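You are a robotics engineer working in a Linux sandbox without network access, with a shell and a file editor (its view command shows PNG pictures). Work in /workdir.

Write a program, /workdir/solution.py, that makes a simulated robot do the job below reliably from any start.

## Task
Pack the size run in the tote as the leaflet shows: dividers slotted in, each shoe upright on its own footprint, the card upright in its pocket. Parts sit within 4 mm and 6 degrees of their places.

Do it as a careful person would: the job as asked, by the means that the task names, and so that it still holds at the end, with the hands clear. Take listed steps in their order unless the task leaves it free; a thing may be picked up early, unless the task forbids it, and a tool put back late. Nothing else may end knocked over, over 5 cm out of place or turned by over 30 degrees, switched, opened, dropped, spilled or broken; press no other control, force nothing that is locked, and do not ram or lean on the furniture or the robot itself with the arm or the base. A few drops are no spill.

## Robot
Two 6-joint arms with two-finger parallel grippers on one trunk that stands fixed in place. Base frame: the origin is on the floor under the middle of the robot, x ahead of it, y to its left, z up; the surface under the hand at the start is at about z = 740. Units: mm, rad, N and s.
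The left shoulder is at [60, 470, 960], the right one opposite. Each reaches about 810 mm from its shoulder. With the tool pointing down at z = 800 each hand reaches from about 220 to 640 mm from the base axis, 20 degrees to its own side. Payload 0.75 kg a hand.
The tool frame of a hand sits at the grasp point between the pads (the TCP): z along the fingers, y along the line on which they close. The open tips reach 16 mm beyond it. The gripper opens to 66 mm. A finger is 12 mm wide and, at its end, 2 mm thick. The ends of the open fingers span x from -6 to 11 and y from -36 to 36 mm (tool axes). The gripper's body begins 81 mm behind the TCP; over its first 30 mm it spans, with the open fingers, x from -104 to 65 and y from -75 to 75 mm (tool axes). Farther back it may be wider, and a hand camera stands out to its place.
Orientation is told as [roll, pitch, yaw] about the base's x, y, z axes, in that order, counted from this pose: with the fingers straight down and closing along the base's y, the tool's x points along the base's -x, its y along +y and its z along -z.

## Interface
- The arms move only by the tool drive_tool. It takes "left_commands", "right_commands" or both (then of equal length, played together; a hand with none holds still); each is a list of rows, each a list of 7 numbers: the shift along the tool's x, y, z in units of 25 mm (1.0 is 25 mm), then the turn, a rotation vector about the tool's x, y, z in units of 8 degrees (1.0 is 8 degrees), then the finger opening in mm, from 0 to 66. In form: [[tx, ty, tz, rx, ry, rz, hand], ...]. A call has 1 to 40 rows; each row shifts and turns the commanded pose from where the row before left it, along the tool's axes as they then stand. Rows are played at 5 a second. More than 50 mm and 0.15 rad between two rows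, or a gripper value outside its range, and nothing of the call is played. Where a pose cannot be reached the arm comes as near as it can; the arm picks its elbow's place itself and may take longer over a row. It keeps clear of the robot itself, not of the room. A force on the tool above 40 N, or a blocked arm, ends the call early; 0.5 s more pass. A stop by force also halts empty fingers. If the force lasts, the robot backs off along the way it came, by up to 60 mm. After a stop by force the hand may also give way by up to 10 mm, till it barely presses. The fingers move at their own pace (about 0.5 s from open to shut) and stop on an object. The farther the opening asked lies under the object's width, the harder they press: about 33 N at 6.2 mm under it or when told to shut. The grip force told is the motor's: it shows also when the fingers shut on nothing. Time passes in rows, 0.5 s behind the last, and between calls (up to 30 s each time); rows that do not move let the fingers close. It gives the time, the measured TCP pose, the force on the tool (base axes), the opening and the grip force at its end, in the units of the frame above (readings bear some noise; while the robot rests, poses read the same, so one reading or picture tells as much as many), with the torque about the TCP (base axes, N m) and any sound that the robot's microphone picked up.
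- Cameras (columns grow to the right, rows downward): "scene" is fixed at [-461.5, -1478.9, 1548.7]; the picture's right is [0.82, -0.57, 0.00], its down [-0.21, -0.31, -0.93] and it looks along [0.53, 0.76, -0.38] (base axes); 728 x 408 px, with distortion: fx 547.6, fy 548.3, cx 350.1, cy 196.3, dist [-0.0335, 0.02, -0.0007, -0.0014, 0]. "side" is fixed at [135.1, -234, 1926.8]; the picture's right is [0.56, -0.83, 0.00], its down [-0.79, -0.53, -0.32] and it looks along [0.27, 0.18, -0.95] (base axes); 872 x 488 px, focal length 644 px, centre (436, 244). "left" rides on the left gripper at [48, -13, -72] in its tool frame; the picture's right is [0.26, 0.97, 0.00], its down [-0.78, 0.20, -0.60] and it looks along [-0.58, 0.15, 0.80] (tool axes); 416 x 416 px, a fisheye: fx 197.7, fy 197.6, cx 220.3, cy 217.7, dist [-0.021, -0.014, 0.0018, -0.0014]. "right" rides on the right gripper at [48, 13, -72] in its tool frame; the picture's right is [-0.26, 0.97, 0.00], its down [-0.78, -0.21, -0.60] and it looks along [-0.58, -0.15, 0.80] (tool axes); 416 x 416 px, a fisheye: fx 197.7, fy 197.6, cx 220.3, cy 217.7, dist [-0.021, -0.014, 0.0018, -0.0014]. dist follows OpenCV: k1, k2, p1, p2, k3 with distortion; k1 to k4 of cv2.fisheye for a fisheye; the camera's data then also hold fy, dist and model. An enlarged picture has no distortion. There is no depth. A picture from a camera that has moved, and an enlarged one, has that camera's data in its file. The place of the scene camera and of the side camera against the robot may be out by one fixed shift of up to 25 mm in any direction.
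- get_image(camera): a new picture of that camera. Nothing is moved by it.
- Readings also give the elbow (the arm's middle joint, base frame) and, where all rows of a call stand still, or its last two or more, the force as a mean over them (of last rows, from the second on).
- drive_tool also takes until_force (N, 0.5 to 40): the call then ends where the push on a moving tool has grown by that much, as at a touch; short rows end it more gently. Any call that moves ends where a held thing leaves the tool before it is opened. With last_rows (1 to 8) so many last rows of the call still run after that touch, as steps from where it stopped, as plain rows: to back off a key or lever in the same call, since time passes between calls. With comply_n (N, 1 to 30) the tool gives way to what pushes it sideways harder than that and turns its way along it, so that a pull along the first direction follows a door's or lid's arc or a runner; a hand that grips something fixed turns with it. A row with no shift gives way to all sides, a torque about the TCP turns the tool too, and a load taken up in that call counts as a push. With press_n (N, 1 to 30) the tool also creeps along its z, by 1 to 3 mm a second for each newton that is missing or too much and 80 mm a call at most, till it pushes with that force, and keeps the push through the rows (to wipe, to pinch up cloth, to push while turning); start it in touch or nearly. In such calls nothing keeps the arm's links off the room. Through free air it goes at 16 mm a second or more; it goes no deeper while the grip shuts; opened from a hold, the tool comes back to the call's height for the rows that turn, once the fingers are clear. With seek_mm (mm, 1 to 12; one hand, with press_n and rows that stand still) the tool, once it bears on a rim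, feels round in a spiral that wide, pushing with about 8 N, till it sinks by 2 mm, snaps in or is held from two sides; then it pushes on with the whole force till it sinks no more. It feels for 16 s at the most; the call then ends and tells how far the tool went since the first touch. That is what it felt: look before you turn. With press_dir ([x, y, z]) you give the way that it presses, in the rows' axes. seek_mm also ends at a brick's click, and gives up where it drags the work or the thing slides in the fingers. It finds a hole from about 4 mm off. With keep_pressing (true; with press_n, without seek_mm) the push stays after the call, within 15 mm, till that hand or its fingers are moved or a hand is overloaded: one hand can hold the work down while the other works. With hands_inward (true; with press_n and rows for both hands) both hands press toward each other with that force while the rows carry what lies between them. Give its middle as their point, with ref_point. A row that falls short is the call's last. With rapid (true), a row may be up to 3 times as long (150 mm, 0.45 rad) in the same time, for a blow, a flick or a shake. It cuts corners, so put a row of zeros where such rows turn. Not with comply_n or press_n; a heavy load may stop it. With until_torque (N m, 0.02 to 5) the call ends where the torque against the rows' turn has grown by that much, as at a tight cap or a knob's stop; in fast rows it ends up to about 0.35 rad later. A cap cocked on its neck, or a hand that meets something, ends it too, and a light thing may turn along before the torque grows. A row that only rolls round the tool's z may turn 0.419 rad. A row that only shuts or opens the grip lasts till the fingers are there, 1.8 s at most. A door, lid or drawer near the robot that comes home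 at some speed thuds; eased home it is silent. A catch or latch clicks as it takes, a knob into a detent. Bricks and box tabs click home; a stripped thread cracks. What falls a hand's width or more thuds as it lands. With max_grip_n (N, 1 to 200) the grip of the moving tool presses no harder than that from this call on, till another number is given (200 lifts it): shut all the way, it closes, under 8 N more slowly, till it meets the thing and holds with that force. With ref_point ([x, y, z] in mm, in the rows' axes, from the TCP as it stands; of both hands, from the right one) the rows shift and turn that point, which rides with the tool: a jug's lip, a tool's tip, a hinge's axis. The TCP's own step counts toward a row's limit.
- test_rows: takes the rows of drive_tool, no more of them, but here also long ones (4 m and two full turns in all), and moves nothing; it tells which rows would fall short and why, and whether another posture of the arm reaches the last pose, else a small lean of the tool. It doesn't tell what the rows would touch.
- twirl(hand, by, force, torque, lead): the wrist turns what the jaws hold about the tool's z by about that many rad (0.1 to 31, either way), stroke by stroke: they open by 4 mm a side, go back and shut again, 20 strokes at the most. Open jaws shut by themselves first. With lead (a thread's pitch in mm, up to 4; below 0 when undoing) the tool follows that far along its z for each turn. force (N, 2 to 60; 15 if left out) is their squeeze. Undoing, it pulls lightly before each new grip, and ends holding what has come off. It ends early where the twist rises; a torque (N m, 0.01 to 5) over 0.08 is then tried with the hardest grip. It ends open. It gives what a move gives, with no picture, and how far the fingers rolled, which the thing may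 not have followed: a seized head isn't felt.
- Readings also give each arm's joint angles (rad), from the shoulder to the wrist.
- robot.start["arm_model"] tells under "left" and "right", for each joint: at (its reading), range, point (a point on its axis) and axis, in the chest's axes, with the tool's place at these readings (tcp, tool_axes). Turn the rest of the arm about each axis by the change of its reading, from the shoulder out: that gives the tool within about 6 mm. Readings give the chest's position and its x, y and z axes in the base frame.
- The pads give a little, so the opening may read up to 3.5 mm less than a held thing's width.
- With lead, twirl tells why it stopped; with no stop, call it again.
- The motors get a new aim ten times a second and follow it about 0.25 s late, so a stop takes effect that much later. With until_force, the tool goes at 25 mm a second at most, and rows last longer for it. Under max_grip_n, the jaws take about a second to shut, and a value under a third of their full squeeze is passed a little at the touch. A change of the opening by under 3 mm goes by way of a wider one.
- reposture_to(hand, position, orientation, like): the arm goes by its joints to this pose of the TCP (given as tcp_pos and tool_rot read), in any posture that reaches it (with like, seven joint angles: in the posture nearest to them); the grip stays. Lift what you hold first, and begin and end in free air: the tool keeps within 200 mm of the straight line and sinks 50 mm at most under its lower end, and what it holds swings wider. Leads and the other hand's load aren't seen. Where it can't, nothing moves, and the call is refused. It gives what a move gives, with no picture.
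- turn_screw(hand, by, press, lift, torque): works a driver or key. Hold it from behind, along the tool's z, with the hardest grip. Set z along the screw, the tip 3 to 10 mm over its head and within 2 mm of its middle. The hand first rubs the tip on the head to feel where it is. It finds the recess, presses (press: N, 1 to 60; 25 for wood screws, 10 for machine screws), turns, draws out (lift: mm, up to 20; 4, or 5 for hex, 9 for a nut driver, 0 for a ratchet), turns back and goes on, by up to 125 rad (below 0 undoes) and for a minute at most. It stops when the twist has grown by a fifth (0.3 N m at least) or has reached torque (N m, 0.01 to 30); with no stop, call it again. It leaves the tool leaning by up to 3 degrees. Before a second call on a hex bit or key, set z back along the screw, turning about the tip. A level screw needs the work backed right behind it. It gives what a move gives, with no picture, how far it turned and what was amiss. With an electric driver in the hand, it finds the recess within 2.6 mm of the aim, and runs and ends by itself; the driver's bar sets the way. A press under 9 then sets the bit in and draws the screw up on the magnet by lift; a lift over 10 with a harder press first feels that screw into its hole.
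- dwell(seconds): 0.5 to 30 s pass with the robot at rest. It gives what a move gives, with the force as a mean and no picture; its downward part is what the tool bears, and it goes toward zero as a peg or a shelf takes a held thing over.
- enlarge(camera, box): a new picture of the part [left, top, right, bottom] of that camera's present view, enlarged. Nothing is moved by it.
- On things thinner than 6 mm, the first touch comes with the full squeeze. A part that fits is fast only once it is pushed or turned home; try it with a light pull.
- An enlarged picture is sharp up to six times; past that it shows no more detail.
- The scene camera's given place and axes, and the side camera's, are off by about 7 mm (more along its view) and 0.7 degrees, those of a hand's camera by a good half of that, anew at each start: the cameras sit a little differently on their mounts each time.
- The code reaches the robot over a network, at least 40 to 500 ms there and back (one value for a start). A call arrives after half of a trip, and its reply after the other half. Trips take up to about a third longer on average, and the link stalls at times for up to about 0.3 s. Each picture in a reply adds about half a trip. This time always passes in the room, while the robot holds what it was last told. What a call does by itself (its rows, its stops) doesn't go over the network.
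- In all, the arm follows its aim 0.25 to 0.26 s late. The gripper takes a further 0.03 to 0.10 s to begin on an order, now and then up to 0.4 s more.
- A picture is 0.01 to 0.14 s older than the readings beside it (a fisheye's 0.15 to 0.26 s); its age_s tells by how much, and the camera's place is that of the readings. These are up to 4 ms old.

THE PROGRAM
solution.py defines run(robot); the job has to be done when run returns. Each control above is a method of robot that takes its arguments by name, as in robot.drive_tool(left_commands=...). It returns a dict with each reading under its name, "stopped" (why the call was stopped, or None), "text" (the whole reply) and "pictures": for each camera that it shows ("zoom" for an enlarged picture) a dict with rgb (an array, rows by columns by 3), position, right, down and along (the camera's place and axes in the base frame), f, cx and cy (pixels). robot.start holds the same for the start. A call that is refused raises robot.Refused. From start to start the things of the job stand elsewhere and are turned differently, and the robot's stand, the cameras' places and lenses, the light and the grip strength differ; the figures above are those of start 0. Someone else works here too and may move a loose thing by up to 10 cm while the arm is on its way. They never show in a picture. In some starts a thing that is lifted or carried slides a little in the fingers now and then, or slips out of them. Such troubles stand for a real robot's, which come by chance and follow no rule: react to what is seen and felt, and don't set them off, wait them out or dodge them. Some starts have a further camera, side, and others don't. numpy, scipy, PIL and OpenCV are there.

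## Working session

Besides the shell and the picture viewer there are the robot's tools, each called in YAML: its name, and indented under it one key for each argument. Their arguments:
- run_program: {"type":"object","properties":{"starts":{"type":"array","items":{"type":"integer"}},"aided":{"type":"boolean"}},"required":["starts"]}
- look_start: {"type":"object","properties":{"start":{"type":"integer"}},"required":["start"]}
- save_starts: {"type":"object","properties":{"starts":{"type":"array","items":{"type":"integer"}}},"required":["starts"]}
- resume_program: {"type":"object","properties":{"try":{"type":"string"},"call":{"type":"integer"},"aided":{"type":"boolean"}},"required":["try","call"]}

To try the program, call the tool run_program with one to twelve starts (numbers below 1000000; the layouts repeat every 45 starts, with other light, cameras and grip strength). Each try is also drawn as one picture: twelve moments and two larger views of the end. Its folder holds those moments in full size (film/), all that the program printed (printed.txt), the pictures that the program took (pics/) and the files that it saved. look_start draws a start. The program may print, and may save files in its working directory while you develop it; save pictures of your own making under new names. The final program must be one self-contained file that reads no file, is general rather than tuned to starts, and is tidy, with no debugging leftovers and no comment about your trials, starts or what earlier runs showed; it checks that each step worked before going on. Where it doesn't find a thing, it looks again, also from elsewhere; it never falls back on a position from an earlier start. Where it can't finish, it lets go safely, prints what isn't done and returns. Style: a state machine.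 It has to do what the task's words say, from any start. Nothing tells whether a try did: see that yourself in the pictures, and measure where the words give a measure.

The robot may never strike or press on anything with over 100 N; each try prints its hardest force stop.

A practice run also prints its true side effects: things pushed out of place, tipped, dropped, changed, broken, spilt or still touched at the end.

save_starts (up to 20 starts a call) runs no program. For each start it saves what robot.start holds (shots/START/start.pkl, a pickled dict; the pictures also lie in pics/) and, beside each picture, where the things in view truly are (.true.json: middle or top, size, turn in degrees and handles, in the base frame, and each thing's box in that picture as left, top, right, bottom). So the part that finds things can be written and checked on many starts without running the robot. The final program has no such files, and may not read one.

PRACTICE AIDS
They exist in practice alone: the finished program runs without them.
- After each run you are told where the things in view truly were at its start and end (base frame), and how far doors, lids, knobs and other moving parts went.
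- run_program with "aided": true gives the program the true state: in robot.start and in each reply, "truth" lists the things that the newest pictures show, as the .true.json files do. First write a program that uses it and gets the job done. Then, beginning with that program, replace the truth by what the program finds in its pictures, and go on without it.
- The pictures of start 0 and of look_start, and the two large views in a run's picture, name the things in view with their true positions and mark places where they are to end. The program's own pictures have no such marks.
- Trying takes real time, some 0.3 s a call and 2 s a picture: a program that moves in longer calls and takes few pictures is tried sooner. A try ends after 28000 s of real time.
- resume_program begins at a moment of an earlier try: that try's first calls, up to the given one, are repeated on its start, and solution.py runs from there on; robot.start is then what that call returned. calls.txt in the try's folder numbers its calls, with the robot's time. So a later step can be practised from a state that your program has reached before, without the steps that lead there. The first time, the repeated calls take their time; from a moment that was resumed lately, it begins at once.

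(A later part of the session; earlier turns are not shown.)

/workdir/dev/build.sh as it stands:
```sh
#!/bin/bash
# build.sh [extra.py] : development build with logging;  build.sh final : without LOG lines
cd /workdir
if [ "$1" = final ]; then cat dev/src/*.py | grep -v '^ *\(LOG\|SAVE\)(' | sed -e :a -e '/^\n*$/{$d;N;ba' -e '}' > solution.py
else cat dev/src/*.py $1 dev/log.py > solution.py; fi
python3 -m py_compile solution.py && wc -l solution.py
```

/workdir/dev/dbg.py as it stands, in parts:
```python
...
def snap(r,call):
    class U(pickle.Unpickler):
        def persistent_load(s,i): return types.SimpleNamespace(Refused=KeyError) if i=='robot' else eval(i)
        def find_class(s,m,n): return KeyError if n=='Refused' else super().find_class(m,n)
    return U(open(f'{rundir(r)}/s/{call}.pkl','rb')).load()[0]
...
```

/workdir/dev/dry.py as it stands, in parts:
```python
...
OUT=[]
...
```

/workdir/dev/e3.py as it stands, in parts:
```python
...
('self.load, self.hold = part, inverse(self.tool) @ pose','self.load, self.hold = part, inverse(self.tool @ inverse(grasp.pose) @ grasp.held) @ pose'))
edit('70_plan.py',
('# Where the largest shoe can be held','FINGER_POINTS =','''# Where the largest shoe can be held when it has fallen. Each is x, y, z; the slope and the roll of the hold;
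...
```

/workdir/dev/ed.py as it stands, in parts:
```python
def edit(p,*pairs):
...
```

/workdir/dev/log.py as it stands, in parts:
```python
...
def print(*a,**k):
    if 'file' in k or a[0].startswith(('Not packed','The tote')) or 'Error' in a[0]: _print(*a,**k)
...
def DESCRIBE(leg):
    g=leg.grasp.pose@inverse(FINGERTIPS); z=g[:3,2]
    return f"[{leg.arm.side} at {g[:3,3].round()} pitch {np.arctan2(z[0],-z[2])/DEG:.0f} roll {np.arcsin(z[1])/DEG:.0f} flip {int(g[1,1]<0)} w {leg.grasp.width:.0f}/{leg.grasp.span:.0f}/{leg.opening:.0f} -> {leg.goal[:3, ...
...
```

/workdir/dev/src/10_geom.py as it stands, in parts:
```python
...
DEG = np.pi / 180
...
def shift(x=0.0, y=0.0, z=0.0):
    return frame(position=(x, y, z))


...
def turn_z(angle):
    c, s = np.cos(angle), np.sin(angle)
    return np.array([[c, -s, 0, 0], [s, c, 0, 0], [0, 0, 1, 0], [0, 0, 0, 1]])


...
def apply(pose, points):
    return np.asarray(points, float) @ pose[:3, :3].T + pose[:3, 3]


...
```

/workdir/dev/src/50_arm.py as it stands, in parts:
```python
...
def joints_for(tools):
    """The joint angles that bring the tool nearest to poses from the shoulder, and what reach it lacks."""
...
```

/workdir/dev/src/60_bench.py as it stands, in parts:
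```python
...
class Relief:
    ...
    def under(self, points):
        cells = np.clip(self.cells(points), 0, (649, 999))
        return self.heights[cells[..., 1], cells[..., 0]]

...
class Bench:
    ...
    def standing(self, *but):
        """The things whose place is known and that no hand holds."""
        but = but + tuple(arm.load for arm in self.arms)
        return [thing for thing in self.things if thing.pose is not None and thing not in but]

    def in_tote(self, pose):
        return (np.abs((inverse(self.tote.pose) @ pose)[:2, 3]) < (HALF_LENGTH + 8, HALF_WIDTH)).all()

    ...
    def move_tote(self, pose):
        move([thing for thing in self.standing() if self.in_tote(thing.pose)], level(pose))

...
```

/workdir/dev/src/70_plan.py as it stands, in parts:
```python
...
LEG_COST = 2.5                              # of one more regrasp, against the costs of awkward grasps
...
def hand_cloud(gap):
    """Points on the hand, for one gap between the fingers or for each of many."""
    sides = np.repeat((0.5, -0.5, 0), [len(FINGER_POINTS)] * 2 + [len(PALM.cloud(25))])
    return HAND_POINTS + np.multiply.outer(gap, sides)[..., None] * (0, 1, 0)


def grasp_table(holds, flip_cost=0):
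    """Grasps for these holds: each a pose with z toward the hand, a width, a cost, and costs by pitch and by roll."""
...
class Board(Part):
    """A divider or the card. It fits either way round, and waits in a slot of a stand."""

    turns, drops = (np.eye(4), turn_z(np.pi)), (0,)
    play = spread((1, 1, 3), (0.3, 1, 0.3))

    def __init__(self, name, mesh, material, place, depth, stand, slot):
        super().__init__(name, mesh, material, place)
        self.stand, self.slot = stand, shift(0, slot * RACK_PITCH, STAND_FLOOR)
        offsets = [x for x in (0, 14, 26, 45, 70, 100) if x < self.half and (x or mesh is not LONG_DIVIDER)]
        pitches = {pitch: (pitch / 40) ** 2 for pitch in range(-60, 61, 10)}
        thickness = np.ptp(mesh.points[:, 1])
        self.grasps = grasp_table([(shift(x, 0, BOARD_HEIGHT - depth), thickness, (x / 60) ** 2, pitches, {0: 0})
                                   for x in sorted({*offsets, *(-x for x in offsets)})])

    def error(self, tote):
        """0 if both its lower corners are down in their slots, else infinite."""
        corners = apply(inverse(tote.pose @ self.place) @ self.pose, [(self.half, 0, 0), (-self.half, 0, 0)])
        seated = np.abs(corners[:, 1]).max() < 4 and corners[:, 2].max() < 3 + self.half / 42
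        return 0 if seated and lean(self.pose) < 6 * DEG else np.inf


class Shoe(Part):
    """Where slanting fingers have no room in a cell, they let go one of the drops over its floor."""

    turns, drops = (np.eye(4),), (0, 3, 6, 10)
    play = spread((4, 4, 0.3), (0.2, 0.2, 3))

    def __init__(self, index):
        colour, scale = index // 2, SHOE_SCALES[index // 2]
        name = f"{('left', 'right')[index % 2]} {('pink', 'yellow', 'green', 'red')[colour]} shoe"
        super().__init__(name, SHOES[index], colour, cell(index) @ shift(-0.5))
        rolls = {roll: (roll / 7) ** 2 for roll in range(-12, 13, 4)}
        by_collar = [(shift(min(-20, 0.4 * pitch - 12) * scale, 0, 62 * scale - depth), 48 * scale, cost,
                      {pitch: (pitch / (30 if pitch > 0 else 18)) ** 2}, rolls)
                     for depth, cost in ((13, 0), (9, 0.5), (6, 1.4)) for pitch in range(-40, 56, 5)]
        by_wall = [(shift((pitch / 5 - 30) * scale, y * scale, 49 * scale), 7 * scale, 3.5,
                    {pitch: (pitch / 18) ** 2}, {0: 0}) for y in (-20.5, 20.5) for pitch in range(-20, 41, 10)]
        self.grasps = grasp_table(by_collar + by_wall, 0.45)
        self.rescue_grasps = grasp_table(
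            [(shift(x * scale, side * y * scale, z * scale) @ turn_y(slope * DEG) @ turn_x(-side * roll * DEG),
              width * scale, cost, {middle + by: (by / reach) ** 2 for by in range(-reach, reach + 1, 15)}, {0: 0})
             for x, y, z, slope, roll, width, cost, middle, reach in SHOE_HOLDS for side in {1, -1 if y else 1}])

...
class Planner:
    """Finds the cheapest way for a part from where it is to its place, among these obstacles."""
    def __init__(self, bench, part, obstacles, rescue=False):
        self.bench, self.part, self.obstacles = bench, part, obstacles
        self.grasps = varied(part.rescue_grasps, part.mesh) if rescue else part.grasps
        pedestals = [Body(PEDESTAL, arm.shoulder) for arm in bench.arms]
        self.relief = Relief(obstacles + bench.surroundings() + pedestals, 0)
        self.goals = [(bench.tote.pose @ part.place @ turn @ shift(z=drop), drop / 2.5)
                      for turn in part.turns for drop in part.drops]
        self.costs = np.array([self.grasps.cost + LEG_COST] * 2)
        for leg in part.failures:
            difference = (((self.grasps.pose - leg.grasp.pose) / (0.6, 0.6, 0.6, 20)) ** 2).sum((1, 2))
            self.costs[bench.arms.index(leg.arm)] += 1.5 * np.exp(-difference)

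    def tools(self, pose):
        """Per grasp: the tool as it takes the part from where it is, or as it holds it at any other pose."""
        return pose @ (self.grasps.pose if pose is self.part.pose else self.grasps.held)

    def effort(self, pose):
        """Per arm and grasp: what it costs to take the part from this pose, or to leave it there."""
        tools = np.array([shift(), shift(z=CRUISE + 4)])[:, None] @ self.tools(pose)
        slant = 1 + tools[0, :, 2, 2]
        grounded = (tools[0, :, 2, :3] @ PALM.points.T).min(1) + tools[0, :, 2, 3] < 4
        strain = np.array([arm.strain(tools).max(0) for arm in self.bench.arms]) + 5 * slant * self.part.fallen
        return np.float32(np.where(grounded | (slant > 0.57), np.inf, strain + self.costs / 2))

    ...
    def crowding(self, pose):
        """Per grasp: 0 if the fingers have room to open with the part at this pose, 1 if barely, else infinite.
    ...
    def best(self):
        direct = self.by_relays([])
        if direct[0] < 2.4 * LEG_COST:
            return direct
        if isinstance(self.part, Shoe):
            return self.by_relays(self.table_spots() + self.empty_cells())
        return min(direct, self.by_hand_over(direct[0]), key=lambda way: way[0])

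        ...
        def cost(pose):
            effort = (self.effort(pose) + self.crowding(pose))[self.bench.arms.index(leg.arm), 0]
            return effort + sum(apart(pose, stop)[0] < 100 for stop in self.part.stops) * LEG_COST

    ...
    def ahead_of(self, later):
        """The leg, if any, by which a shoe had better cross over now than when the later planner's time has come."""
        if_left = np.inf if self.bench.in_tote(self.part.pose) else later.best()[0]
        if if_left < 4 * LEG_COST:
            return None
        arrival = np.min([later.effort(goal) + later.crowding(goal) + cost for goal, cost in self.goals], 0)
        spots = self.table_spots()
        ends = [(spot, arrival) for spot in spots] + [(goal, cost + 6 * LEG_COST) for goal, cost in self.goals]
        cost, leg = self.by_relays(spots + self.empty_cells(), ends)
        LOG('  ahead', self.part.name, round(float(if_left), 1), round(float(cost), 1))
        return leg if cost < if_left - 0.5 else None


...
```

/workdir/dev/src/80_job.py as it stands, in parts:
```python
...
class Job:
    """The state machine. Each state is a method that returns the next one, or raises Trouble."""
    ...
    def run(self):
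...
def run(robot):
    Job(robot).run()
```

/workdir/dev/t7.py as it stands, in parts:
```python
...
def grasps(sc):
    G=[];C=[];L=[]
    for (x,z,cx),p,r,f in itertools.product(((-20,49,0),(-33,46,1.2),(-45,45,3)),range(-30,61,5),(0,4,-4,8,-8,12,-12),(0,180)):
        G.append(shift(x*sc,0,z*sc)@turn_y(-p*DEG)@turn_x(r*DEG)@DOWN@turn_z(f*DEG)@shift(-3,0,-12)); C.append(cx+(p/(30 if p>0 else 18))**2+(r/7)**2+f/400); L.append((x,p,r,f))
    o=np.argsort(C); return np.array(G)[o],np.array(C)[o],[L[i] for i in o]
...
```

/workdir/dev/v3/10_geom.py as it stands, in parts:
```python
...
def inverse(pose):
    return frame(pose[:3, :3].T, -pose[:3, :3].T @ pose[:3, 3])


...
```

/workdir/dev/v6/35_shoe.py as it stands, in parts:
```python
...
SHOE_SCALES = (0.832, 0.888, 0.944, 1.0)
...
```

```bash
cd /workdir/dev; export OMP_NUM_THREADS=1; cp -r src v7; python3 - <<'E'
from ed import edit
edit('70_plan.py',
("turns, drops = (np.eye(4), turn_z(np.pi)), (0,)","turns, drops = (np.eye(4), turn_z(np.pi)), {0: 0}"),
('''    """Where slanting fingers have no room in a cell, they let go one of the drops over its floor."""

    turns, drops = (np.eye(4),), (0, 3, 6, 10)''',
'''    """Where slanting fingers have no room in a cell, they let go a little over its floor; each drop has its cost."""

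    turns, drops = (np.eye(4),), {0: 0, 3: 1.2, 6: 2.4, 10: 4, 14: 7.5}'''),
('''        self.goals = [(bench.tote.pose @ part.place @ turn @ shift(z=drop), drop / 2.5)
                      for turn in part.turns for drop in part.drops]''',
'''        self.goals = [(bench.tote.pose @ part.place @ turn @ shift(z=drop), cost)
                      for turn in part.turns for drop, cost in part.drops.items()]'''),
('''        """The leg, if any, by which a shoe had better cross over now than when the later planner's time has come."""
        if_left = np.inf if self.bench.in_tote(self.part.pose) else later.best()[0]
        if if_left < 4 * LEG_COST:
            return None
        arrival = np.min([later.effort(goal) + later.crowding(goal) + cost for goal, cost in self.goals], 0)
''','''        """The leg, if any, by which a shoe had better cross over now than when the later planner's time has come.

        A shoe that stands in another one's cell leaves it in any case.
        """
        in_the_way = self.bench.in_tote(self.part.pose)
        if_left = np.inf if in_the_way else later.best()[0]
        if if_left < 4 * LEG_COST:
            return None
        arrival = np.min([later.effort(goal) + later.crowding(goal) + cost for goal, cost in self.goals], 0,
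                         initial=20 * LEG_COST if in_the_way else np.inf)
'''))
E
cat > t47.py <<'E'
from dry import *
job=snap('040_start146',1808); b=job.bench
sh=job.shoes[5]; rng=np.random.default_rng(0); T=b.tote.pose
for k in range(16):
    b.move_tote(shift(*rng.normal(0,2.5,2))@T@turn_z(rng.normal(0,.3)*DEG))
    P=Planner(b,sh,b.standing(sh))
    c,leg=P.best()
    print([tuple(np.isfinite(P.effort(g)+P.crowding(g)).sum(1).tolist()) for g,c in P.goals],round(float(c),1),leg and DESCRIBE(leg))
E
python3 t47.py
```

```text
[(0, 0), (0, 0), (0, 0), (0, 1), (1, 2)] 18.4 [left at [-19.   0.  53.] pitch 55 roll -12 flip 0 w 45/45/66 -> [86. 40. 18.] [-0.  0.  0.] ]
[(0, 0), (0, 0), (0, 0), (0, 1), (1, 3)] 18.4 [left at [-19.   0.  53.] pitch 55 roll -12 flip 0 w 45/45/66 -> [86. 40. 18.] [-0.  0.  0.] ]
[(0, 0), (0, 0), (0, 0), (0, 0), (2, 0)] 17.5 [left at [-19.   0.  50.] pitch 55 roll -12 flip 0 w 45/45/66 -> [86. 40. 18.] [0. 0. 0.] ]
[(0, 0), (0, 0), (0, 0), (1, 2), (2, 4)] 15.8 [left at [-19.   0.  53.] pitch 55 roll -12 flip 0 w 45/45/66 -> [86. 41. 14.] [-0.  0.  0.] ]
[(0, 0), (0, 0), (0, 0), (2, 2), (4, 4)] 14.5 [left at [-19.   0.  53.] pitch 50 roll -12 flip 0 w 45/45/66 -> [86. 40. 14.] [-0.  0.  0.] ]
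[(0, 0), (0, 0), (0, 0), (1, 0), (2, 1)] 15.8 [left at [-19.   0.  53.] pitch 55 roll -12 flip 0 w 45/45/66 -> [86. 40. 14.] [0. 0. 0.] ]
[(0, 0), (0, 0), (0, 0), (1, 0), (2, 1)] 15.8 [left at [-19.   0.  53.] pitch 55 roll -12 flip 0 w 45/45/66 -> [86. 40. 14.] [0. 0. 0.] ]
[(0, 0), (0, 0), (0, 0), (0, 1), (0, 2)] inf None
[(0, 0), (0, 0), (0, 0), (0, 0), (1, 1)] 18.4 [left at [-19.   0.  53.] pitch 55 roll -12 flip 0 w 45/45/66 -> [86. 40. 18.] [-0.  0.  0.] ]
[(0, 0), (0, 0), (0, 0), (1, 0), (2, 1)] 15.8 [left at [-19.   0.  53.] pitch 55 roll -12 flip 0 w 45/45/66 -> [86. 40. 14.] [-0.  0.  0.] ]
[(0, 0), (0, 0), (0, 0), (1, 2), (2, 4)] 15.8 [left at [-19.   0.  53.] pitch 55 roll -12 flip 0 w 45/45/66 -> [86. 40. 14.] [0. 0. 0.] ]
[(0, 0), (0, 0), (0, 0), (0, 1), (1, 2)] 18.4 [left at [-19.   0.  53.] pitch 55 roll -12 flip 0 w 45/45/66 -> [86. 40. 18.] [-0.  0.  0.] ]
[(0, 0), (0, 0), (0, 0), (1, 1), (2, 4)] 15.8 [left at [-19.   0.  53.] pitch 55 roll -12 flip 0 w 45/45/66 -> [86. 40. 14.] [0. 0. 0.] ]
[(0, 0), (0, 0), (0, 0), (0, 1), (0, 2)] inf None
[(0, 0), (0, 0), (0, 0), (0, 0), (1, 0)] 18.4 [left at [-19.   0.  53.] pitch 55 roll -12 flip 0 w 45/45/66 -> [86. 40. 18.] [0. 0. 0.] ]
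[(0, 0), (0, 0), (0, 0), (2, 0), (4, 2)] 15.5 [left at [-19.   0.  53.] pitch 50 roll -12 flip 0 w 45/45/66 -> [86. 41. 14.] [-0.  0.  0.] ]
```

```bash
cd /workdir/dev; export OMP_NUM_THREADS=1; cat > t48.py <<'E'
from dry import *
job=snap('040_start146',1808); b=job.bench
sh=job.shoes[5]; scale=SHOE_SCALES[2]
keys=[(d,p,r) for d in (6,) for p in range(45,66,5) for r in (-16,-12,-8,-4,4,8,12)]
sh.grasps=grasp_table([(shift(-20*scale,0,62*scale-d),48*scale,0,{p:0},{r:0}) for d,p,r in keys])[::2]
P=Planner(b,sh,b.standing(sh))
g=P.goals[3][0]; T=P.tools(g)
for i,k in enumerate(keys):
    a=b.arms[k[2]>0]; l=joints_for(inverse(a.shoulder)@np.array([shift(),shift(z=92)])@T[i])[1].max()
    H=hand_cloud(P.grasps.span[i]); W=apply(T[i],H); room=W[:,2]-P.relief.under(W); j=room.argmin()
    print(k,int(l),round(float(room[j]),1),(room<0).sum(),H[j],apply(inverse(b.tote.pose),W[j]))
E
python3 t48.py; grep -n "FINGER\b\|PALM" src/30_parts.py; sed -n '/^FINGER/,/^FOREARM/p' src/30_parts.py
```

```text
(6, 45, -16) -8 1.8 0 [13.5  35.16 -8.  ] [52.95 79.81 65.85]
(6, 45, -12) 0 5.0 0 [ 14.06  36.38 -10.67] [48.97 80.8  69.04]
(6, 45, -8) 9 7.0 0 [ 14.06  36.38 -10.67] [47.01 79.68 71.  ]
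(6, 45, -4) 19 10.3 0 [ 14.61  37.6  -13.33] [42.89 79.78 74.33]
(6, 45, 4) 18 8.9 0 [ 14.06 -36.38 -10.67] [45.11  2.63 72.9 ]
(6, 45, 8) 8 5.6 0 [ 13.5  -35.16  -8.  ] [49.15  2.9  69.65]
(6, 45, 12) 0 3.8 0 [ 13.5  -35.16  -8.  ] [51.03  1.95 67.77]
(6, 50, -16) -19 0.6 0 [13.5  35.16 -8.  ] [53.07 79.81 64.61]
(6, 50, -12) -10 3.4 0 [ 14.06  36.38 -10.67] [48.82 80.8  67.45]
(6, 50, -8) 0 5.2 0 [ 14.06  36.38 -10.67] [46.7  79.68 69.23]
(6, 50, -4) 9 8.2 0 [ 14.61  37.6  -13.33] [42.31 79.78 72.19]
(6, 50, 4) 8 7.0 0 [ 14.06 -36.38 -10.67] [44.64  2.63 70.96]
(6, 50, 8) -2 -0.2 1 [ 69. -28. -67.] [-32.25   1.78  63.75]
(6, 50, 12) -11 2.4 0 [ 13.5  -35.16  -8.  ] [50.98  1.95 66.36]
(6, 55, -16) -28 -2.2 2 [ 69.   14.  -81.5] [-41.2   79.73  61.8 ]
(6, 55, -12) -19 1.9 0 [ 14.06  36.38 -10.67] [48.81 80.8  65.85]
(6, 55, -8) -9 2.1 0 [ 69.    28.   -86.33] [-47.31  81.91  66.08]
(6, 55, -4) 0 6.0 0 [ 14.61  37.6  -13.33] [41.91 79.78 70.01]
(6, 55, 4) -1 5.0 0 [ 14.06 -36.38 -10.67] [44.34  2.63 68.99]
(6, 55, 8) -11 -8.9 1 [ 69. -28. -67.] [-31.63   1.78  55.1 ]
(6, 55, 12) -20 1.0 0 [ 13.5  -35.16  -8.  ] [51.06  1.95 64.96]
(6, 60, -16) -35 -11.6 3 [ 69.   14.  -81.5] [-40.37  79.73  52.38]
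(6, 60, -12) -26 0.3 0 [ 14.06  36.38 -10.67] [48.94 80.8  64.26]
(6, 60, -8) -17 -7.9 1 [ 69.    28.   -86.33] [-46.84  81.91  56.11]
(6, 60, -4) -6 3.8 0 [ 14.61  37.6  -13.33] [41.7  79.78 67.8 ]
(6, 60, 4) -8 3.0 0 [ 14.06 -36.38 -10.67] [44.21  2.63 66.99]
(6, 60, 8) -19 -17.5 2 [ 69. -28. -67.] [-30.26   1.78  46.54]
(6, 60, 12) -28 -0.4 1 [ 13.5  -35.16  -8.  ] [51.26  1.95 63.56]
(6, 65, -16) -39 -20.9 5 [ 69.   14.  -81.5] [-38.73  79.73  43.06]
(6, 65, -12) -30 -6.8 5 [  69.    -28.   -105.67] [-70.36  37.58  57.81]
(6, 65, -8) -21 -17.8 5 [ 69.    28.   -86.33] [-45.49  81.91  46.22]
(6, 65, -4) -10 -5.9 2 [  69.   -14.  -110.5] [-72.41  35.08  58.77]
(6, 65, 4) -13 -2.6 3 [  69.      9.33 -125.  ] [-85.22  40.25  64.74]
(6, 65, 8) -23 -25.9 8 [ 69. -28. -67.] [-28.14   1.78  38.13]
(6, 65, 12) -32 -7.9 8 [  69.   -14.  -110.5] [-66.73   1.34  56.12]
76:FINGER = stack([(-20, 20, 7.5, 28, -76), (-25, 27, 7.2, 28, -56), (-26, 28, 6.2, 27.5, -46),
78:OTHER_FINGER = FINGER.moved(MIRROR)
79:PALM = joined([box(-19, 20, -78, 78, -96, -72, BLACK), box(-40, 20, -30, 30, -225, -96, BLACK),
FINGER = stack([(-20, 20, 7.5, 28, -76), (-25, 27, 7.2, 28, -56), (-26, 28, 6.2, 27.5, -46),
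                (-20.7, 18.5, 4.7, 23.5, -32), (-2, 8.5, 0, 1.5, 16)], BLACK)
OTHER_FINGER = FINGER.moved(MIRROR)
PALM = joined([box(-19, 20, -78, 78, -96, -72, BLACK), box(-40, 20, -30, 30, -225, -96, BLACK),
               box(20, 69, -28, 28, -125, -67, BLACK), box(-116, -36, -28, 28, -138, -93, BLACK)])
FOREARM_MESH = box(-28, 28, -32, 32, -25, 320, BLACK)
```

```bash
cd /workdir/dev; export OMP_NUM_THREADS=1; python3 - <<'E'
from ed import edit
edit('70_plan.py',
("        rolls = {roll: (roll / 7) ** 2 for roll in range(-12, 13, 4)}\n",
 "        rolls = {roll: (roll / (7 if abs(roll) < 16 else 5.7)) ** 2 for roll in range(-16, 17, 4)}\n"),
("for pitch in range(-40, 56, 5)]","for pitch in range(-40, 61, 5)]"))
E
sed -i 's/^sh=job.shoes\[5\];/sh=job.shoes[5]; sh.grasps=Shoe(5).grasps;/' t47.py; python3 t47.py
cat > t49.py <<'E'
from dry import *
job=snap(sys.argv[1],int(sys.argv[2])); b=job.bench
for a in b.arms: a.robot=types.SimpleNamespace(Refused=KeyError)
if len(sys.argv)<4:
    for i,s in enumerate(job.shoes): s.grasps=Shoe(i).grasps
else: Shoe.drops={0: 0, 3: 1.2, 6: 2.4, 10: 4}
Job.begin=lambda s:s.plan
job.run(); print('\n'.join(OUT))
E
python3 t49.py 040_start146 797 > /tmp/a.txt & python3 t49.py 040_start146 797 old > /tmp/b.txt; wait; cat /tmp/a.txt; echo; cat /tmp/b.txt
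```

```text
[(0, 0), (0, 0), (0, 0), (0, 4), (8, 11)] 18.4 [left at [-19.   0.  53.] pitch 55 roll -12 flip 0 w 45/45/66 -> [86. 40. 18.] [-0.  0.  0.] ]
[(0, 0), (0, 0), (0, 0), (1, 3), (6, 12)] 18.4 [left at [-19.   0.  53.] pitch 55 roll -12 flip 0 w 45/45/66 -> [86. 40. 18.] [-0.  0.  0.] ]
[(0, 0), (0, 0), (0, 0), (2, 0), (9, 4)] 16.2 [left at [-19.   0.  53.] pitch 60 roll -12 flip 0 w 45/45/66 -> [86. 40. 14.] [0. 0. 0.] ]
[(0, 0), (0, 0), (0, 0), (4, 3), (10, 12)] 15.8 [left at [-19.   0.  53.] pitch 55 roll -12 flip 0 w 45/45/66 -> [86. 41. 14.] [-0.  0.  0.] ]
[(0, 0), (0, 0), (0, 0), (4, 5), (11, 14)] 14.5 [left at [-19.   0.  53.] pitch 50 roll -12 flip 0 w 45/45/66 -> [86. 40. 14.] [-0.  0.  0.] ]
[(0, 0), (0, 0), (0, 0), (3, 2), (9, 8)] 15.8 [left at [-19.   0.  53.] pitch 55 roll -12 flip 0 w 45/45/66 -> [86. 40. 14.] [0. 0. 0.] ]
[(0, 0), (0, 0), (0, 0), (3, 1), (10, 8)] 15.8 [left at [-19.   0.  53.] pitch 55 roll -12 flip 0 w 45/45/66 -> [86. 40. 14.] [0. 0. 0.] ]
[(0, 0), (0, 0), (0, 0), (1, 1), (3, 9)] 22.9 [left at [-19.   0.  46.] pitch 5 roll 0 flip 0 w 45/45/66 -> [ -3. 575.   0.] [0. 0. 0.] ]
[(0, 0), (0, 0), (0, 0), (1, 0), (5, 7)] 18.4 [left at [-19.   0.  53.] pitch 55 roll -12 flip 0 w 45/45/66 -> [86. 40. 18.] [-0.  0.  0.] ]
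[(0, 0), (0, 0), (0, 0), (3, 2), (9, 8)] 15.8 [left at [-19.   0.  53.] pitch 55 roll -12 flip 0 w 45/45/66 -> [86. 40. 14.] [-0.  0.  0.] ]
[(0, 0), (0, 0), (0, 0), (3, 4), (9, 13)] 15.8 [left at [-19.   0.  53.] pitch 55 roll -12 flip 0 w 45/45/66 -> [86. 40. 14.] [0. 0. 0.] ]
[(0, 0), (0, 0), (0, 0), (1, 2), (9, 10)] 18.4 [left at [-19.   0.  53.] pitch 55 roll -12 flip 0 w 45/45/66 -> [86. 40. 18.] [-0.  0.  0.] ]
[(0, 0), (0, 0), (0, 0), (2, 4), (9, 13)] 15.8 [left at [-19.   0.  53.] pitch 55 roll -12 flip 0 w 45/45/66 -> [86. 40. 14.] [0. 0. 0.] ]
[(0, 0), (0, 0), (0, 0), (1, 3), (3, 11)] 23.0 [left at [-19.   0.  46.] pitch 5 roll 0 flip 0 w 45/45/66 -> [  0. 575.   0.] [-0.  0.  0.] ]
[(0, 0), (0, 0), (0, 0), (1, 0), (8, 5)] 18.4 [left at [-19.   0.  53.] pitch 55 roll -12 flip 0 w 45/45/66 -> [86. 40. 18.] [0. 0. 0.] ]
[(0, 0), (0, 0), (0, 0), (3, 2), (11, 10)] 15.5 [left at [-19.   0.  53.] pitch 50 roll -12 flip 0 w 45/45/66 -> [86. 41. 14.] [-0.  0.  0.] ]
The tote is packed.
ahead right green shoe inf 21.8
plan 0 right green shoe [right at [-19.   0.  46.] pitch 20 roll 4 flip 0 w 45/45/53 -> [  91. -355.    0.] [30.  0.  0.] ]
ahead right green shoe 18.4 21.0
plan 0 right pink shoe [right at [-17.   0.  43.] pitch 25 roll 0 flip 0 w 40/40/61 -> [-87.  40.   4.] [0. 0. 0.] ]
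ahead right green shoe 18.4 21.0
plan 0 left yellow shoe [right at [-18.   0.  42.] pitch 5 roll 0 flip 0 w 43/43/64 -> [-87. -40.   4.] [0. 0. 0.] ]
ahead right green shoe 18.4 21.0
plan 0 right yellow shoe [right at [-18.   0.  46.] pitch -15 roll 0 flip 0 w 43/43/64 -> [ -87. -122.    4.] [0. 0. 0.] ]
ahead right green shoe 18.4 21.0
plan 0 left green shoe [left at [-19.   0.  53.] pitch 40 roll 4 flip 0 w 45/45/66 -> [ 86. 122.   4.] [0. 0. 0.] ]
plan 0 right green shoe [right at [-19.   0.  53.] pitch 55 roll 12 flip 0 w 45/45/66 -> [86. 40. 18.] [0. 0. 0.] ]
plan 0 left red shoe [right at [-20.   0.  56.] pitch 40 roll 0 flip 0 w 48/48/66 -> [ 86. -40.   4.] [0. 0. 0.] ]
plan 0 right red shoe [right at [-20.   0.  53.] pitch 25 roll -4 flip 0 w 48/48/66 -> [  86. -122.    4.] [0. 0. 0.] ]
plan 0 card [left at [ 0.  0. 50.] pitch -20 roll 0 flip 0 w 2/2/22 -> [-177.    0.   30.] [90.  0.  0.] ]

Not packed: right green shoe, left red shoe, right red shoe, card
ahead right green shoe inf 54.7
plan 0 right green shoe [right at [-19.   0.  46.] pitch 20 roll 4 flip 0 w 45/45/53 -> [   1. -395.    0.] [30.  0.  0.] ]
ahead right green shoe inf inf
plan 0 right pink shoe [right at [-17.   0.  43.] pitch 25 roll 0 flip 0 w 40/40/61 -> [-87.  40.   4.] [0. 0. 0.] ]
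ahead right green shoe inf inf
plan 0 left yellow shoe [right at [-18.   0.  42.] pitch 5 roll 0 flip 0 w 43/43/64 -> [-87. -40.   4.] [0. 0. 0.] ]
ahead right green shoe inf inf
plan 0 right yellow shoe [right at [-18.   0.  46.] pitch -15 roll 0 flip 0 w 43/43/64 -> [ -87. -122.    4.] [0. 0. 0.] ]
ahead right green shoe inf inf
plan 0 left green shoe [left at [-19.   0.  53.] pitch 40 roll 4 flip 0 w 45/45/66 -> [ 86. 122.   4.] [0. 0. 0.] ]
righting right green shoe 5.1 276
plan 0 right green shoe [right at [-19.  -0.  43.] pitch 30 roll 0 flip 1 w 45/47/66 -> [-149. -315.   -0.] [-30.   0.   0.] ]
righting right green shoe 5.2 275
plan 0 right green shoe [right at [-19.  -0.  43.] pitch 30 roll 0 flip 1 w 45/47/66 -> [-119. -335.   -0.] [150.   0.   0.] ]
righting right green shoe 5.2 274
plan 0 right green shoe [right at [-19.  -0.  43.] pitch 30 roll 0 flip 0 w 45/47/66 -> [-149. -335.   -0.] [120.   0.   0.] ]
righting right green shoe 5.2 273
plan 0 right green shoe [right at [-19.  -0.  43.] pitch 30 roll 0 flip 1 w 45/47/66 -> [-149. -335.   -0.] [-60.   0.   0.] ]
righting right green shoe 5.2 272
plan 0 right green shoe [right at [-19.  -0.  43.] pitch 30 roll 0 flip 0 w 45/47/66 -> [-149. -335.   -0.] [-30.   0.   0.] ]
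righting right green shoe 5.2 271
plan 0 right green shoe [right at [-19.  -0.  43.] pitch 30 roll 0 flip 1 w 45/47/66 -> [-179. -335.   -0.] [-90.   0.   0.] ]
righting right green shoe 5.2 270
plan 0 right green shoe [right at [-19.  -0.  43.] pitch 30 roll 0 flip 1 w 45/47/66 -> [-179. -335.   -0.] [90.  0.  0.] ]
righting right green shoe 5.3 269
plan 0 right green shoe [right at [-19.  -0.  43.] pitch 30 roll 0 flip 0 w 45/47/66 -> [-119. -375.   -0.] [-150.    0.    0.] ]
righting right green shoe 5.5 268
plan 0 right green shoe [right at [-19.  -0.  43.] pitch 30 roll 0 flip 1 w 45/47/66 -> [  91. -415.   -0.] [30.  0.  0.] ]
righting right green shoe 5.5 267
plan 0 right green shoe [right at [-19.  -0.  43.] pitch 30 roll 0 flip 0 w 45/47/66 -> [  91. -415.   -0.] [60.  0.  0.] ]
righting right green shoe 5.5 266
plan 0 right green shoe [right at [-19.  -0.  43.] pitch 30 roll 0 flip 1 w 45/47/66 -> [  91. -415.   -0.] [-30.   0.   0.] ]
righting right green shoe 5.5 265
plan 0 right green shoe [right at [-19.  -0.  43.] pitch 30 roll 0 flip 1 w 45/47/66 -> [-149. -415.   -0.] [60.  0.  0.] ]
righting right green shoe 5.5 264
plan 0 right green shoe [right at [-19.  -0.  43.] pitch 30 roll 0 flip 0 w 45/47/66 -> [  91. -415.   -0.] [0. 0. 0.] ]
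righting right green shoe 5.5 263
plan 0 right green shoe [right at [-19.  -0.  43.] pitch 30 roll 0 flip 0 w 45/47/66 -> [-149. -415.   -0.] [-120.    0.    0.] ]
righting right green shoe 5.5 262
plan 0 right green shoe [right at [-19.  -0.  43.] pitch 30 roll 0 flip 0 w 45/47/66 -> [-179. -415.   -0.] [90.  0.  0.] ]
righting right green shoe 5.7 261
plan 0 right green shoe [right at [-19.  -0.  43.] pitch 30 roll 0 flip 0 w 45/47/66 -> [  91. -495.   -0.] [30.  0.  0.] ]
righting right green shoe 5.7 260
plan 0 right green shoe [right at [-19.  -0.  43.] pitch 30 roll 0 flip 0 w 45/47/66 -> [  91. -495.   -0.] [-60.   0.   0.] ]
righting right green shoe 5.7 259
plan 0 right green shoe [right at [-19.  -0.  43.] pitch 30 roll 0 flip 0 w 45/47/66 -> [  91. -495.   -0.] [-30.   0.   0.] ]
righting right green shoe 5.7 258
plan 0 right green shoe [right at [-19.  -0.  43.] pitch 30 roll 0 flip 0 w 45/47/66 -> [  91. -495.   -0.] [0. 0. 0.] ]
righting right green shoe 5.9 257
plan 0 right green shoe [right at [-19.  -0.  43.] pitch 30 roll 0 flip 0 w 45/47/66 -> [  91. -495.   -0.] [60.  0.  0.] ]
righting right green shoe 6.1 256
plan 0 right green shoe [right at [-19.  -0.  43.] pitch 45 roll 0 flip 1 w 45/47/66 -> [  91. -575.   -0.] [30.  0.  0.] ]
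righting right green shoe 6.0 255
plan 0 right green shoe [right at [-19.  -0.  43.] pitch 30 roll 0 flip 0 w 45/47/66 -> [  91. -575.   -0.] [-30.   0.   0.] ]
righting right green shoe 6.0 254
plan 0 right green shoe [right at [-19.  -0.  43.] pitch 30 roll 0 flip 0 w 45/47/66 -> [  91. -575.   -0.] [0. 0. 0.] ]
righting right green shoe 6.0 253
plan 0 right green shoe [right at [-19.  -0.  43.] pitch 30 roll 0 flip 0 w 45/47/66 -> [  61. -575.   -0.] [-30.   0.   0.] ]
```

```bash
cd /workdir/dev; export OMP_NUM_THREADS=1; (python3 dry.py dv 0 1 11 22 37 > /tmp/a.txt &  python3 dry.py dv 0 1 38 40 8 > /tmp/b.txt; wait); grep -hE "legs|-> \[ *8[67]\.|WARN|TROUBLE" /tmp/a.txt /tmp/b.txt | cut -c1-170
```

```text
Still running in the background as job /tmp/bash_jobs.1000/f65534ba7013 (pid 17786).
```

```bash
cd /workdir; dev/build.sh final; awk 'length>120' solution.py; python3 /tmp/unused.py; sed -n 1,300p solution.py
```

```text
2124 solution.py
undefined set()
"""Packs the size run as the leaflet shows: three long dividers, the cross divider, eight shoes, the card.

Everything is measured with the two hand cameras, by fitting models of the parts to the pictures. The tote
serves as the calibration target for both arms. Lengths are in mm and angles in rad; poses are 4 x 4 matrices
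in the frame of the tote as it was first seen, with the table at z = 0.

The state machine is the class Job, at the end:

    begin > calibrate > survey > tell_feet > plan
    plan > pick > (hand_over) > carry > insert | set_down | lay_aside > release > check > plan
    plan > inspect > finish
    any trouble > recover > survey | carry | turn_back, or finish when nothing helps
"""
import contextlib
import functools
import itertools

import cv2
import numpy as np
from numpy.linalg import inv as inverse
from scipy.interpolate import CubicSpline
from scipy.optimize import least_squares
from scipy.spatial import cKDTree
from scipy.spatial.transform import Rotation

DEG = np.pi / 180


class Trouble(Exception):
    """A step did not work."""


class NoWay(Trouble):
    """An arm finds no free way; nothing has moved."""


class FellShort(Trouble):
    """An arm has not got to where it was sent."""


class Unseen(Trouble):
    """The cameras do not find a load in its hand."""


# ---------------------------------------------------------------- poses

def frame(rotation=np.eye(3), position=(0, 0, 0)):
    pose = np.eye(4)
    pose[:3, :3], pose[:3, 3] = rotation, position
    return pose


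def shift(x=0.0, y=0.0, z=0.0):
    return frame(position=(x, y, z))


def turn_x(angle):
    c, s = np.cos(angle), np.sin(angle)
    return np.array([[1, 0, 0, 0], [0, c, -s, 0], [0, s, c, 0], [0, 0, 0, 1]])


def turn_y(angle):
    c, s = np.cos(angle), np.sin(angle)
    return np.array([[c, 0, s, 0], [0, 1, 0, 0], [-s, 0, c, 0], [0, 0, 0, 1]])


def turn_z(angle):
    c, s = np.cos(angle), np.sin(angle)
    return np.array([[c, -s, 0, 0], [s, c, 0, 0], [0, 0, 1, 0], [0, 0, 0, 1]])


def from_vector(vector):
    """The pose given by a shift and a rotation vector."""
    return frame(cv2.Rodrigues(np.array(vector[3:6], float))[0], vector[:3])


def to_vector(pose):
    return np.r_[pose[:3, 3], Rotation.from_matrix(pose[:3, :3]).as_rotvec()]


def apply(pose, points):
    return np.asarray(points, float) @ pose[:3, :3].T + pose[:3, 3]


def unit(vectors):
    return vectors / (np.linalg.norm(vectors, axis=-1, keepdims=True) + 1e-12)


def heading(pose):
    return np.arctan2(pose[1, 0], pose[0, 0])


def lean(pose):
    return np.arccos(np.clip(pose[2, 2], -1, 1))


def level(pose):
    """The pose set flat on the table."""
    return shift(*pose[:2, 3]) @ turn_z(heading(pose))


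def apart(one, two):
    """The distance and the angle, in degrees, between two poses."""
    return np.linalg.norm(to_vector(inverse(one) @ two).reshape(2, 3), axis=1) / (1, DEG)


def lattice(line, heights=None):
    """All points with x and y from the line, and z from the heights or else from the line too."""
    return np.array(list(itertools.product(line, line, line if heights is None else heights)), float)


def spread(mm, degrees):
    """Standard deviations of a pose; either argument is one number or three."""
    return np.r_[np.ones(3) * mm, np.ones(3) * degrees * DEG]


# ---------------------------------------------------------------- meshes

# Materials, the most distinctive first. ANY is the unknown background; VAGUE has no clear borders.
PINK, YELLOW, GREEN, RED, BROWN, BLUE, CARD, BLACK, WHITE, CREAM, BEIGE, ANY, VAGUE = range(13)


class Mesh:
    """Triangles, wound anticlockwise as seen from outside, with a material each."""

    def __init__(self, points, faces, materials):
        self.points, self.faces = np.array(points, float), np.array(faces)
        self.materials = np.broadcast_to(materials, len(self.faces))
        shared = {}
        for index, face in enumerate(self.faces.tolist()):
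            for a, b in zip(face, face[1:] + face[:1]):
                shared.setdefault((min(a, b), max(a, b)), []).append(index)
        self.edges = np.array(list(shared))
        self.sides = np.array([(pair[0], pair[-1]) for pair in shared.values()])

    def __add__(self, other):
        return Mesh(np.vstack([self.points, other.points]),
                    np.vstack([self.faces, other.faces + len(self.points)]),
                    np.r_[self.materials, other.materials])

    def moved(self, matrix):
        faces = self.faces if np.linalg.det(matrix) > 0 else self.faces[:, ::-1]
        return Mesh(apply(matrix, self.points), faces, self.materials)

    @functools.lru_cache(maxsize=None)
    def cloud(self, spacing):
        """Points along all edges, at most this far apart."""
        return np.vstack([self.points] + [np.linspace(a, b, int(np.linalg.norm(b - a) / spacing) + 2)[1:-1]
                                          for a, b in self.points[self.edges]])


def joined(meshes):
    return sum(meshes[1:], meshes[0])


def loft(rings, material):
    """A closed skin over rings that run anticlockwise as seen from beyond the last one.

    material is one for all, or a function of the ring and the place on it.
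    """
    rings = np.array(rings, float)
    count, n = rings.shape[:2]
    paint = material if callable(material) else lambda ring, place: material
    faces, materials = [], []
    for i, j in itertools.product(range(count - 1), range(n)):
        a, b = i * n + j, i * n + (j + 1) % n
        faces += [(a, b, b + n), (a, b + n, a + n)]
        materials += [paint(i, j)] * 2
    for j in range(n):
        k, top = (j + 1) % n, (count - 1) * n
        faces += [(count * n, k, j), (count * n + 1, top + j, top + k)]
        materials += [paint(0, j), paint(count - 1, j)]
    return Mesh(np.vstack([*rings, rings[0].mean(0), rings[-1].mean(0)]), faces, materials)


def stack(layers, material):
    """A solid through rectangles (x0, x1, y0, y1, z), lowest first."""
    return loft([[(x0, y0, z), (x1, y0, z), (x1, y1, z), (x0, y1, z)]
                 for x0, x1, y0, y1, z in layers], material)


def box(x0, x1, y0, y1, z0, z1, material):
    return stack([(x0, x1, y0, y1, z0), (x0, x1, y0, y1, z1)], material)


MIRROR = np.diag([1.0, -1.0, 1.0, 1.0])


class Body:
    """A mesh at a pose."""

    def __init__(self, mesh, pose=None):
        self.mesh, self.pose = mesh, pose

    @property
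    def points(self):
        return apply(self.pose, self.mesh.points)

    @property
    def middle(self):
        return self.points.mean(0)


def cloud(bodies, spacing):
    return np.vstack([apply(body.pose, body.mesh.cloud(spacing)) for body in bodies])


# ---------------------------------------------------------------- the parts

TABLE = 740.0
FLOOR, RIM = 4.0, 72.0                      # heights in the tote
HALF_LENGTH, HALF_WIDTH, WALL = 175.5, 164.5, 4.0
CELL_LENGTH, CELL_WIDTH = 173.0, 81.0
PRINT_SCALE = 0.976                         # the footprints are printed a little closer than the cells
BOARD_HEIGHT, RACK_PITCH, STAND_FLOOR = 60.0, 36.0, 6.0
POCKET_FLOOR, POCKET_TOP = 30.0, 62.5
LEFT_FOOTPRINT = [
    (-65.2, 0.0), (-60.8, -15.9), (-46.0, -22.6), (-29.9, -22.4), (-14.0, -21.6), (1.9, -23.7),
    (17.5, -26.9), (33.6, -28.2), (49.5, -25.4), (61.9, -16.0), (66.1, -0.8), (61.4, 14.3),
    (49.1, 24.5), (33.3, 28.6), (17.1, 28.3), (1.3, 25.9), (-14.6, 23.8), (-30.5, 23.5),
    (-46.5, 22.9), (-60.9, 15.8)]


def cell(index, scale=1.0):
    """The middle of a cell's floor in the tote; 0 to 3 is the near row from the left."""
    return shift(scale * CELL_LENGTH * (index // 4 - 0.5), scale * CELL_WIDTH * (1.5 - index % 4), FLOOR)


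def tote_mesh():
    def ring(inset, z):
        radius = max(5 - inset, 1)
        return [(np.sign(np.cos(middle)) * (HALF_LENGTH - inset - radius) + radius * np.cos(middle + turn),
                 np.sign(np.sin(middle)) * (HALF_WIDTH - inset - radius) + radius * np.sin(middle + turn), z)
                for middle in np.array([45, 135, 225, 315]) * DEG for turn in np.array([-45, 0, 45]) * DEG]

    profile = [(1.5, 0), (0, 2), (0, RIM - 1.4), (1.4, RIM), (WALL - 1.4, RIM), (WALL, RIM - 1.4), (WALL, FLOOR)]
    parts = [loft([ring(*level) for level in profile], BLUE)]
    x, y = HALF_LENGTH - WALL, HALF_WIDTH - WALL
    for about, side in itertools.product((np.eye(4), turn_z(np.pi)), (-5.1, 2.1)):
        parts.append(box(side, side + 3, y - 5, y, FLOOR, 64, BLUE).moved(about))
        parts += [box(x - 5, x, place + side, place + side + 3, FLOOR, 64, BLUE).moved(about)
                  for place in (-CELL_WIDTH, 0, CELL_WIDTH)]
    wall = -HALF_LENGTH
    parts.append(box(wall - 7, wall, -42.5, 42.5, POCKET_FLOOR - 4, POCKET_FLOOR, WHITE))
    parts.append(box(wall - 7, wall - 4, -42.5, 42.5, POCKET_FLOOR, POCKET_FLOOR + 8, WHITE))
    rail = (box(wall - 4, wall, 39, 42.5, POCKET_FLOOR, POCKET_TOP, WHITE)
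            + box(wall - 7, wall - 4, 30.5, 42.5, POCKET_FLOOR, POCKET_TOP, WHITE))
    parts += [rail, rail.moved(MIRROR)]
    edge = CubicSpline(np.arange(21), LEFT_FOOTPRINT + LEFT_FOOTPRINT[:1], bc_type="periodic")(np.arange(60) / 3)
    for index in range(8):
        mark = loft([np.c_[edge, np.full(len(edge), z)] for z in (-0.1, 0.02)], index // 2)
        parts.append(mark.moved(shift(y=-0.4) @ cell(index, PRINT_SCALE) @ (MIRROR if index % 2 else np.eye(4))))
    return joined(parts)


def long_divider_mesh():
    half = stack([(2, 170.5, -1.5, 1.5, 29), (2, 170.5, -1.5, 1.5, 53), (6, 170.5, -1.5, 1.5, 60)], BROWN)
    return joined([box(-170.5, 170.5, -1.5, 1.5, 0, 29.01, BROWN), half, half.moved(turn_z(np.pi))])


def cross_divider_mesh():
    parts = [box(-159.5, 159.5, -1.5, 1.5, 30.99, 60, WHITE)]
    for x0, x1, funnel in ((2, CELL_WIDTH - 2, 4), (CELL_WIDTH + 2, 159.5, 1)):
        tooth = stack([(x0 + 4, x1 - funnel, -1.5, 1.5, 0), (x0, x1, -1.5, 1.5, 7), (x0, x1, -1.5, 1.5, 31)], WHITE)
        parts += [tooth, tooth.moved(turn_z(np.pi))]
    return joined(parts)


def rack_mesh():
    parts = [box(-100, 100, -76, 76, 0, STAND_FLOOR, BROWN)]
    for x, index in itertools.product((-60, 60), range(-2, 3)):
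        y0, y1 = np.clip(index * RACK_PITCH + np.array([-15.5, 15.5]), -76, 76)
        parts.append(box(x - 10, x + 10, y0, y1, STAND_FLOOR, 24, BROWN))
    return joined(parts)


TOTE, LONG_DIVIDER, CROSS_DIVIDER, RACK = tote_mesh(), long_divider_mesh(), cross_divider_mesh(), rack_mesh()
SIZE_CARD = box(-37.5, 37.5, -0.75, 0.75, 0, BOARD_HEIGHT, CARD)
CARD_STAND = joined([box(-30, 30, -20, 20, 0, STAND_FLOOR, BROWN), box(-30, 30, 2, 20, 0, 22, BROWN),
                     box(-30, 30, -20, -2, 0, 22, BROWN)])

# The hand in the tool's axes; a finger's y is counted from half the opening.
FINGER = stack([(-20, 20, 7.5, 28, -76), (-25, 27, 7.2, 28, -56), (-26, 28, 6.2, 27.5, -46),
                (-20.7, 18.5, 4.7, 23.5, -32), (-2, 8.5, 0, 1.5, 16)], BLACK)
OTHER_FINGER = FINGER.moved(MIRROR)
PALM = joined([box(-19, 20, -78, 78, -96, -72, BLACK), box(-40, 20, -30, 30, -225, -96, BLACK),
               box(20, 69, -28, 28, -125, -67, BLACK), box(-116, -36, -28, 28, -138, -93, BLACK)])
FOREARM_MESH = box(-28, 28, -32, 32, -25, 320, BLACK)
UPPER_ARM_MESH = box(-25, 70, -45, 45, 0, 325, BLACK)

# The largest left shoe, toe along x, about the middle of its bounding box. Each ring runs from heel
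# to toe as (x, half width, z); the rings go from the tread up to the collar and down to the insole.
SHOE_RINGS = np.array([
    [(-69.0, 0.0, 3.5), (-63.9, 18.3, 3.1), (-45.7, 26.2, 2.8), (-21.5, 25.3, 2.3),
     (10.0, 28.5, 2.5), (41.0, 32.9, 2.7), (70.4, 23.9, 5.6), (80.0, 0.0, 7.2)],
    [(-70.4, 0.0, 9.7), (-65.4, 19.0, 7.8), (-46.6, 27.0, 8.6), (-22.1, 26.2, 8.2),
     (10.3, 29.4, 6.8), (41.2, 33.5, 6.0), (71.7, 24.1, 8.9), (82.1, 0.0, 10.9)],
    [(-68.1, 0.0, 21.6), (-63.0, 17.4, 20.0), (-45.6, 24.7, 18.8), (-22.1, 24.0, 17.4),
     (10.2, 27.1, 14.9), (41.1, 30.7, 12.9), (69.9, 22.0, 15.8), (80.2, 0.0, 19.5)],
    [(-68.0, 0.0, 37.2), (-62.3, 17.5, 35.0), (-45.1, 24.4, 30.1), (-21.9, 24.0, 21.4),
```

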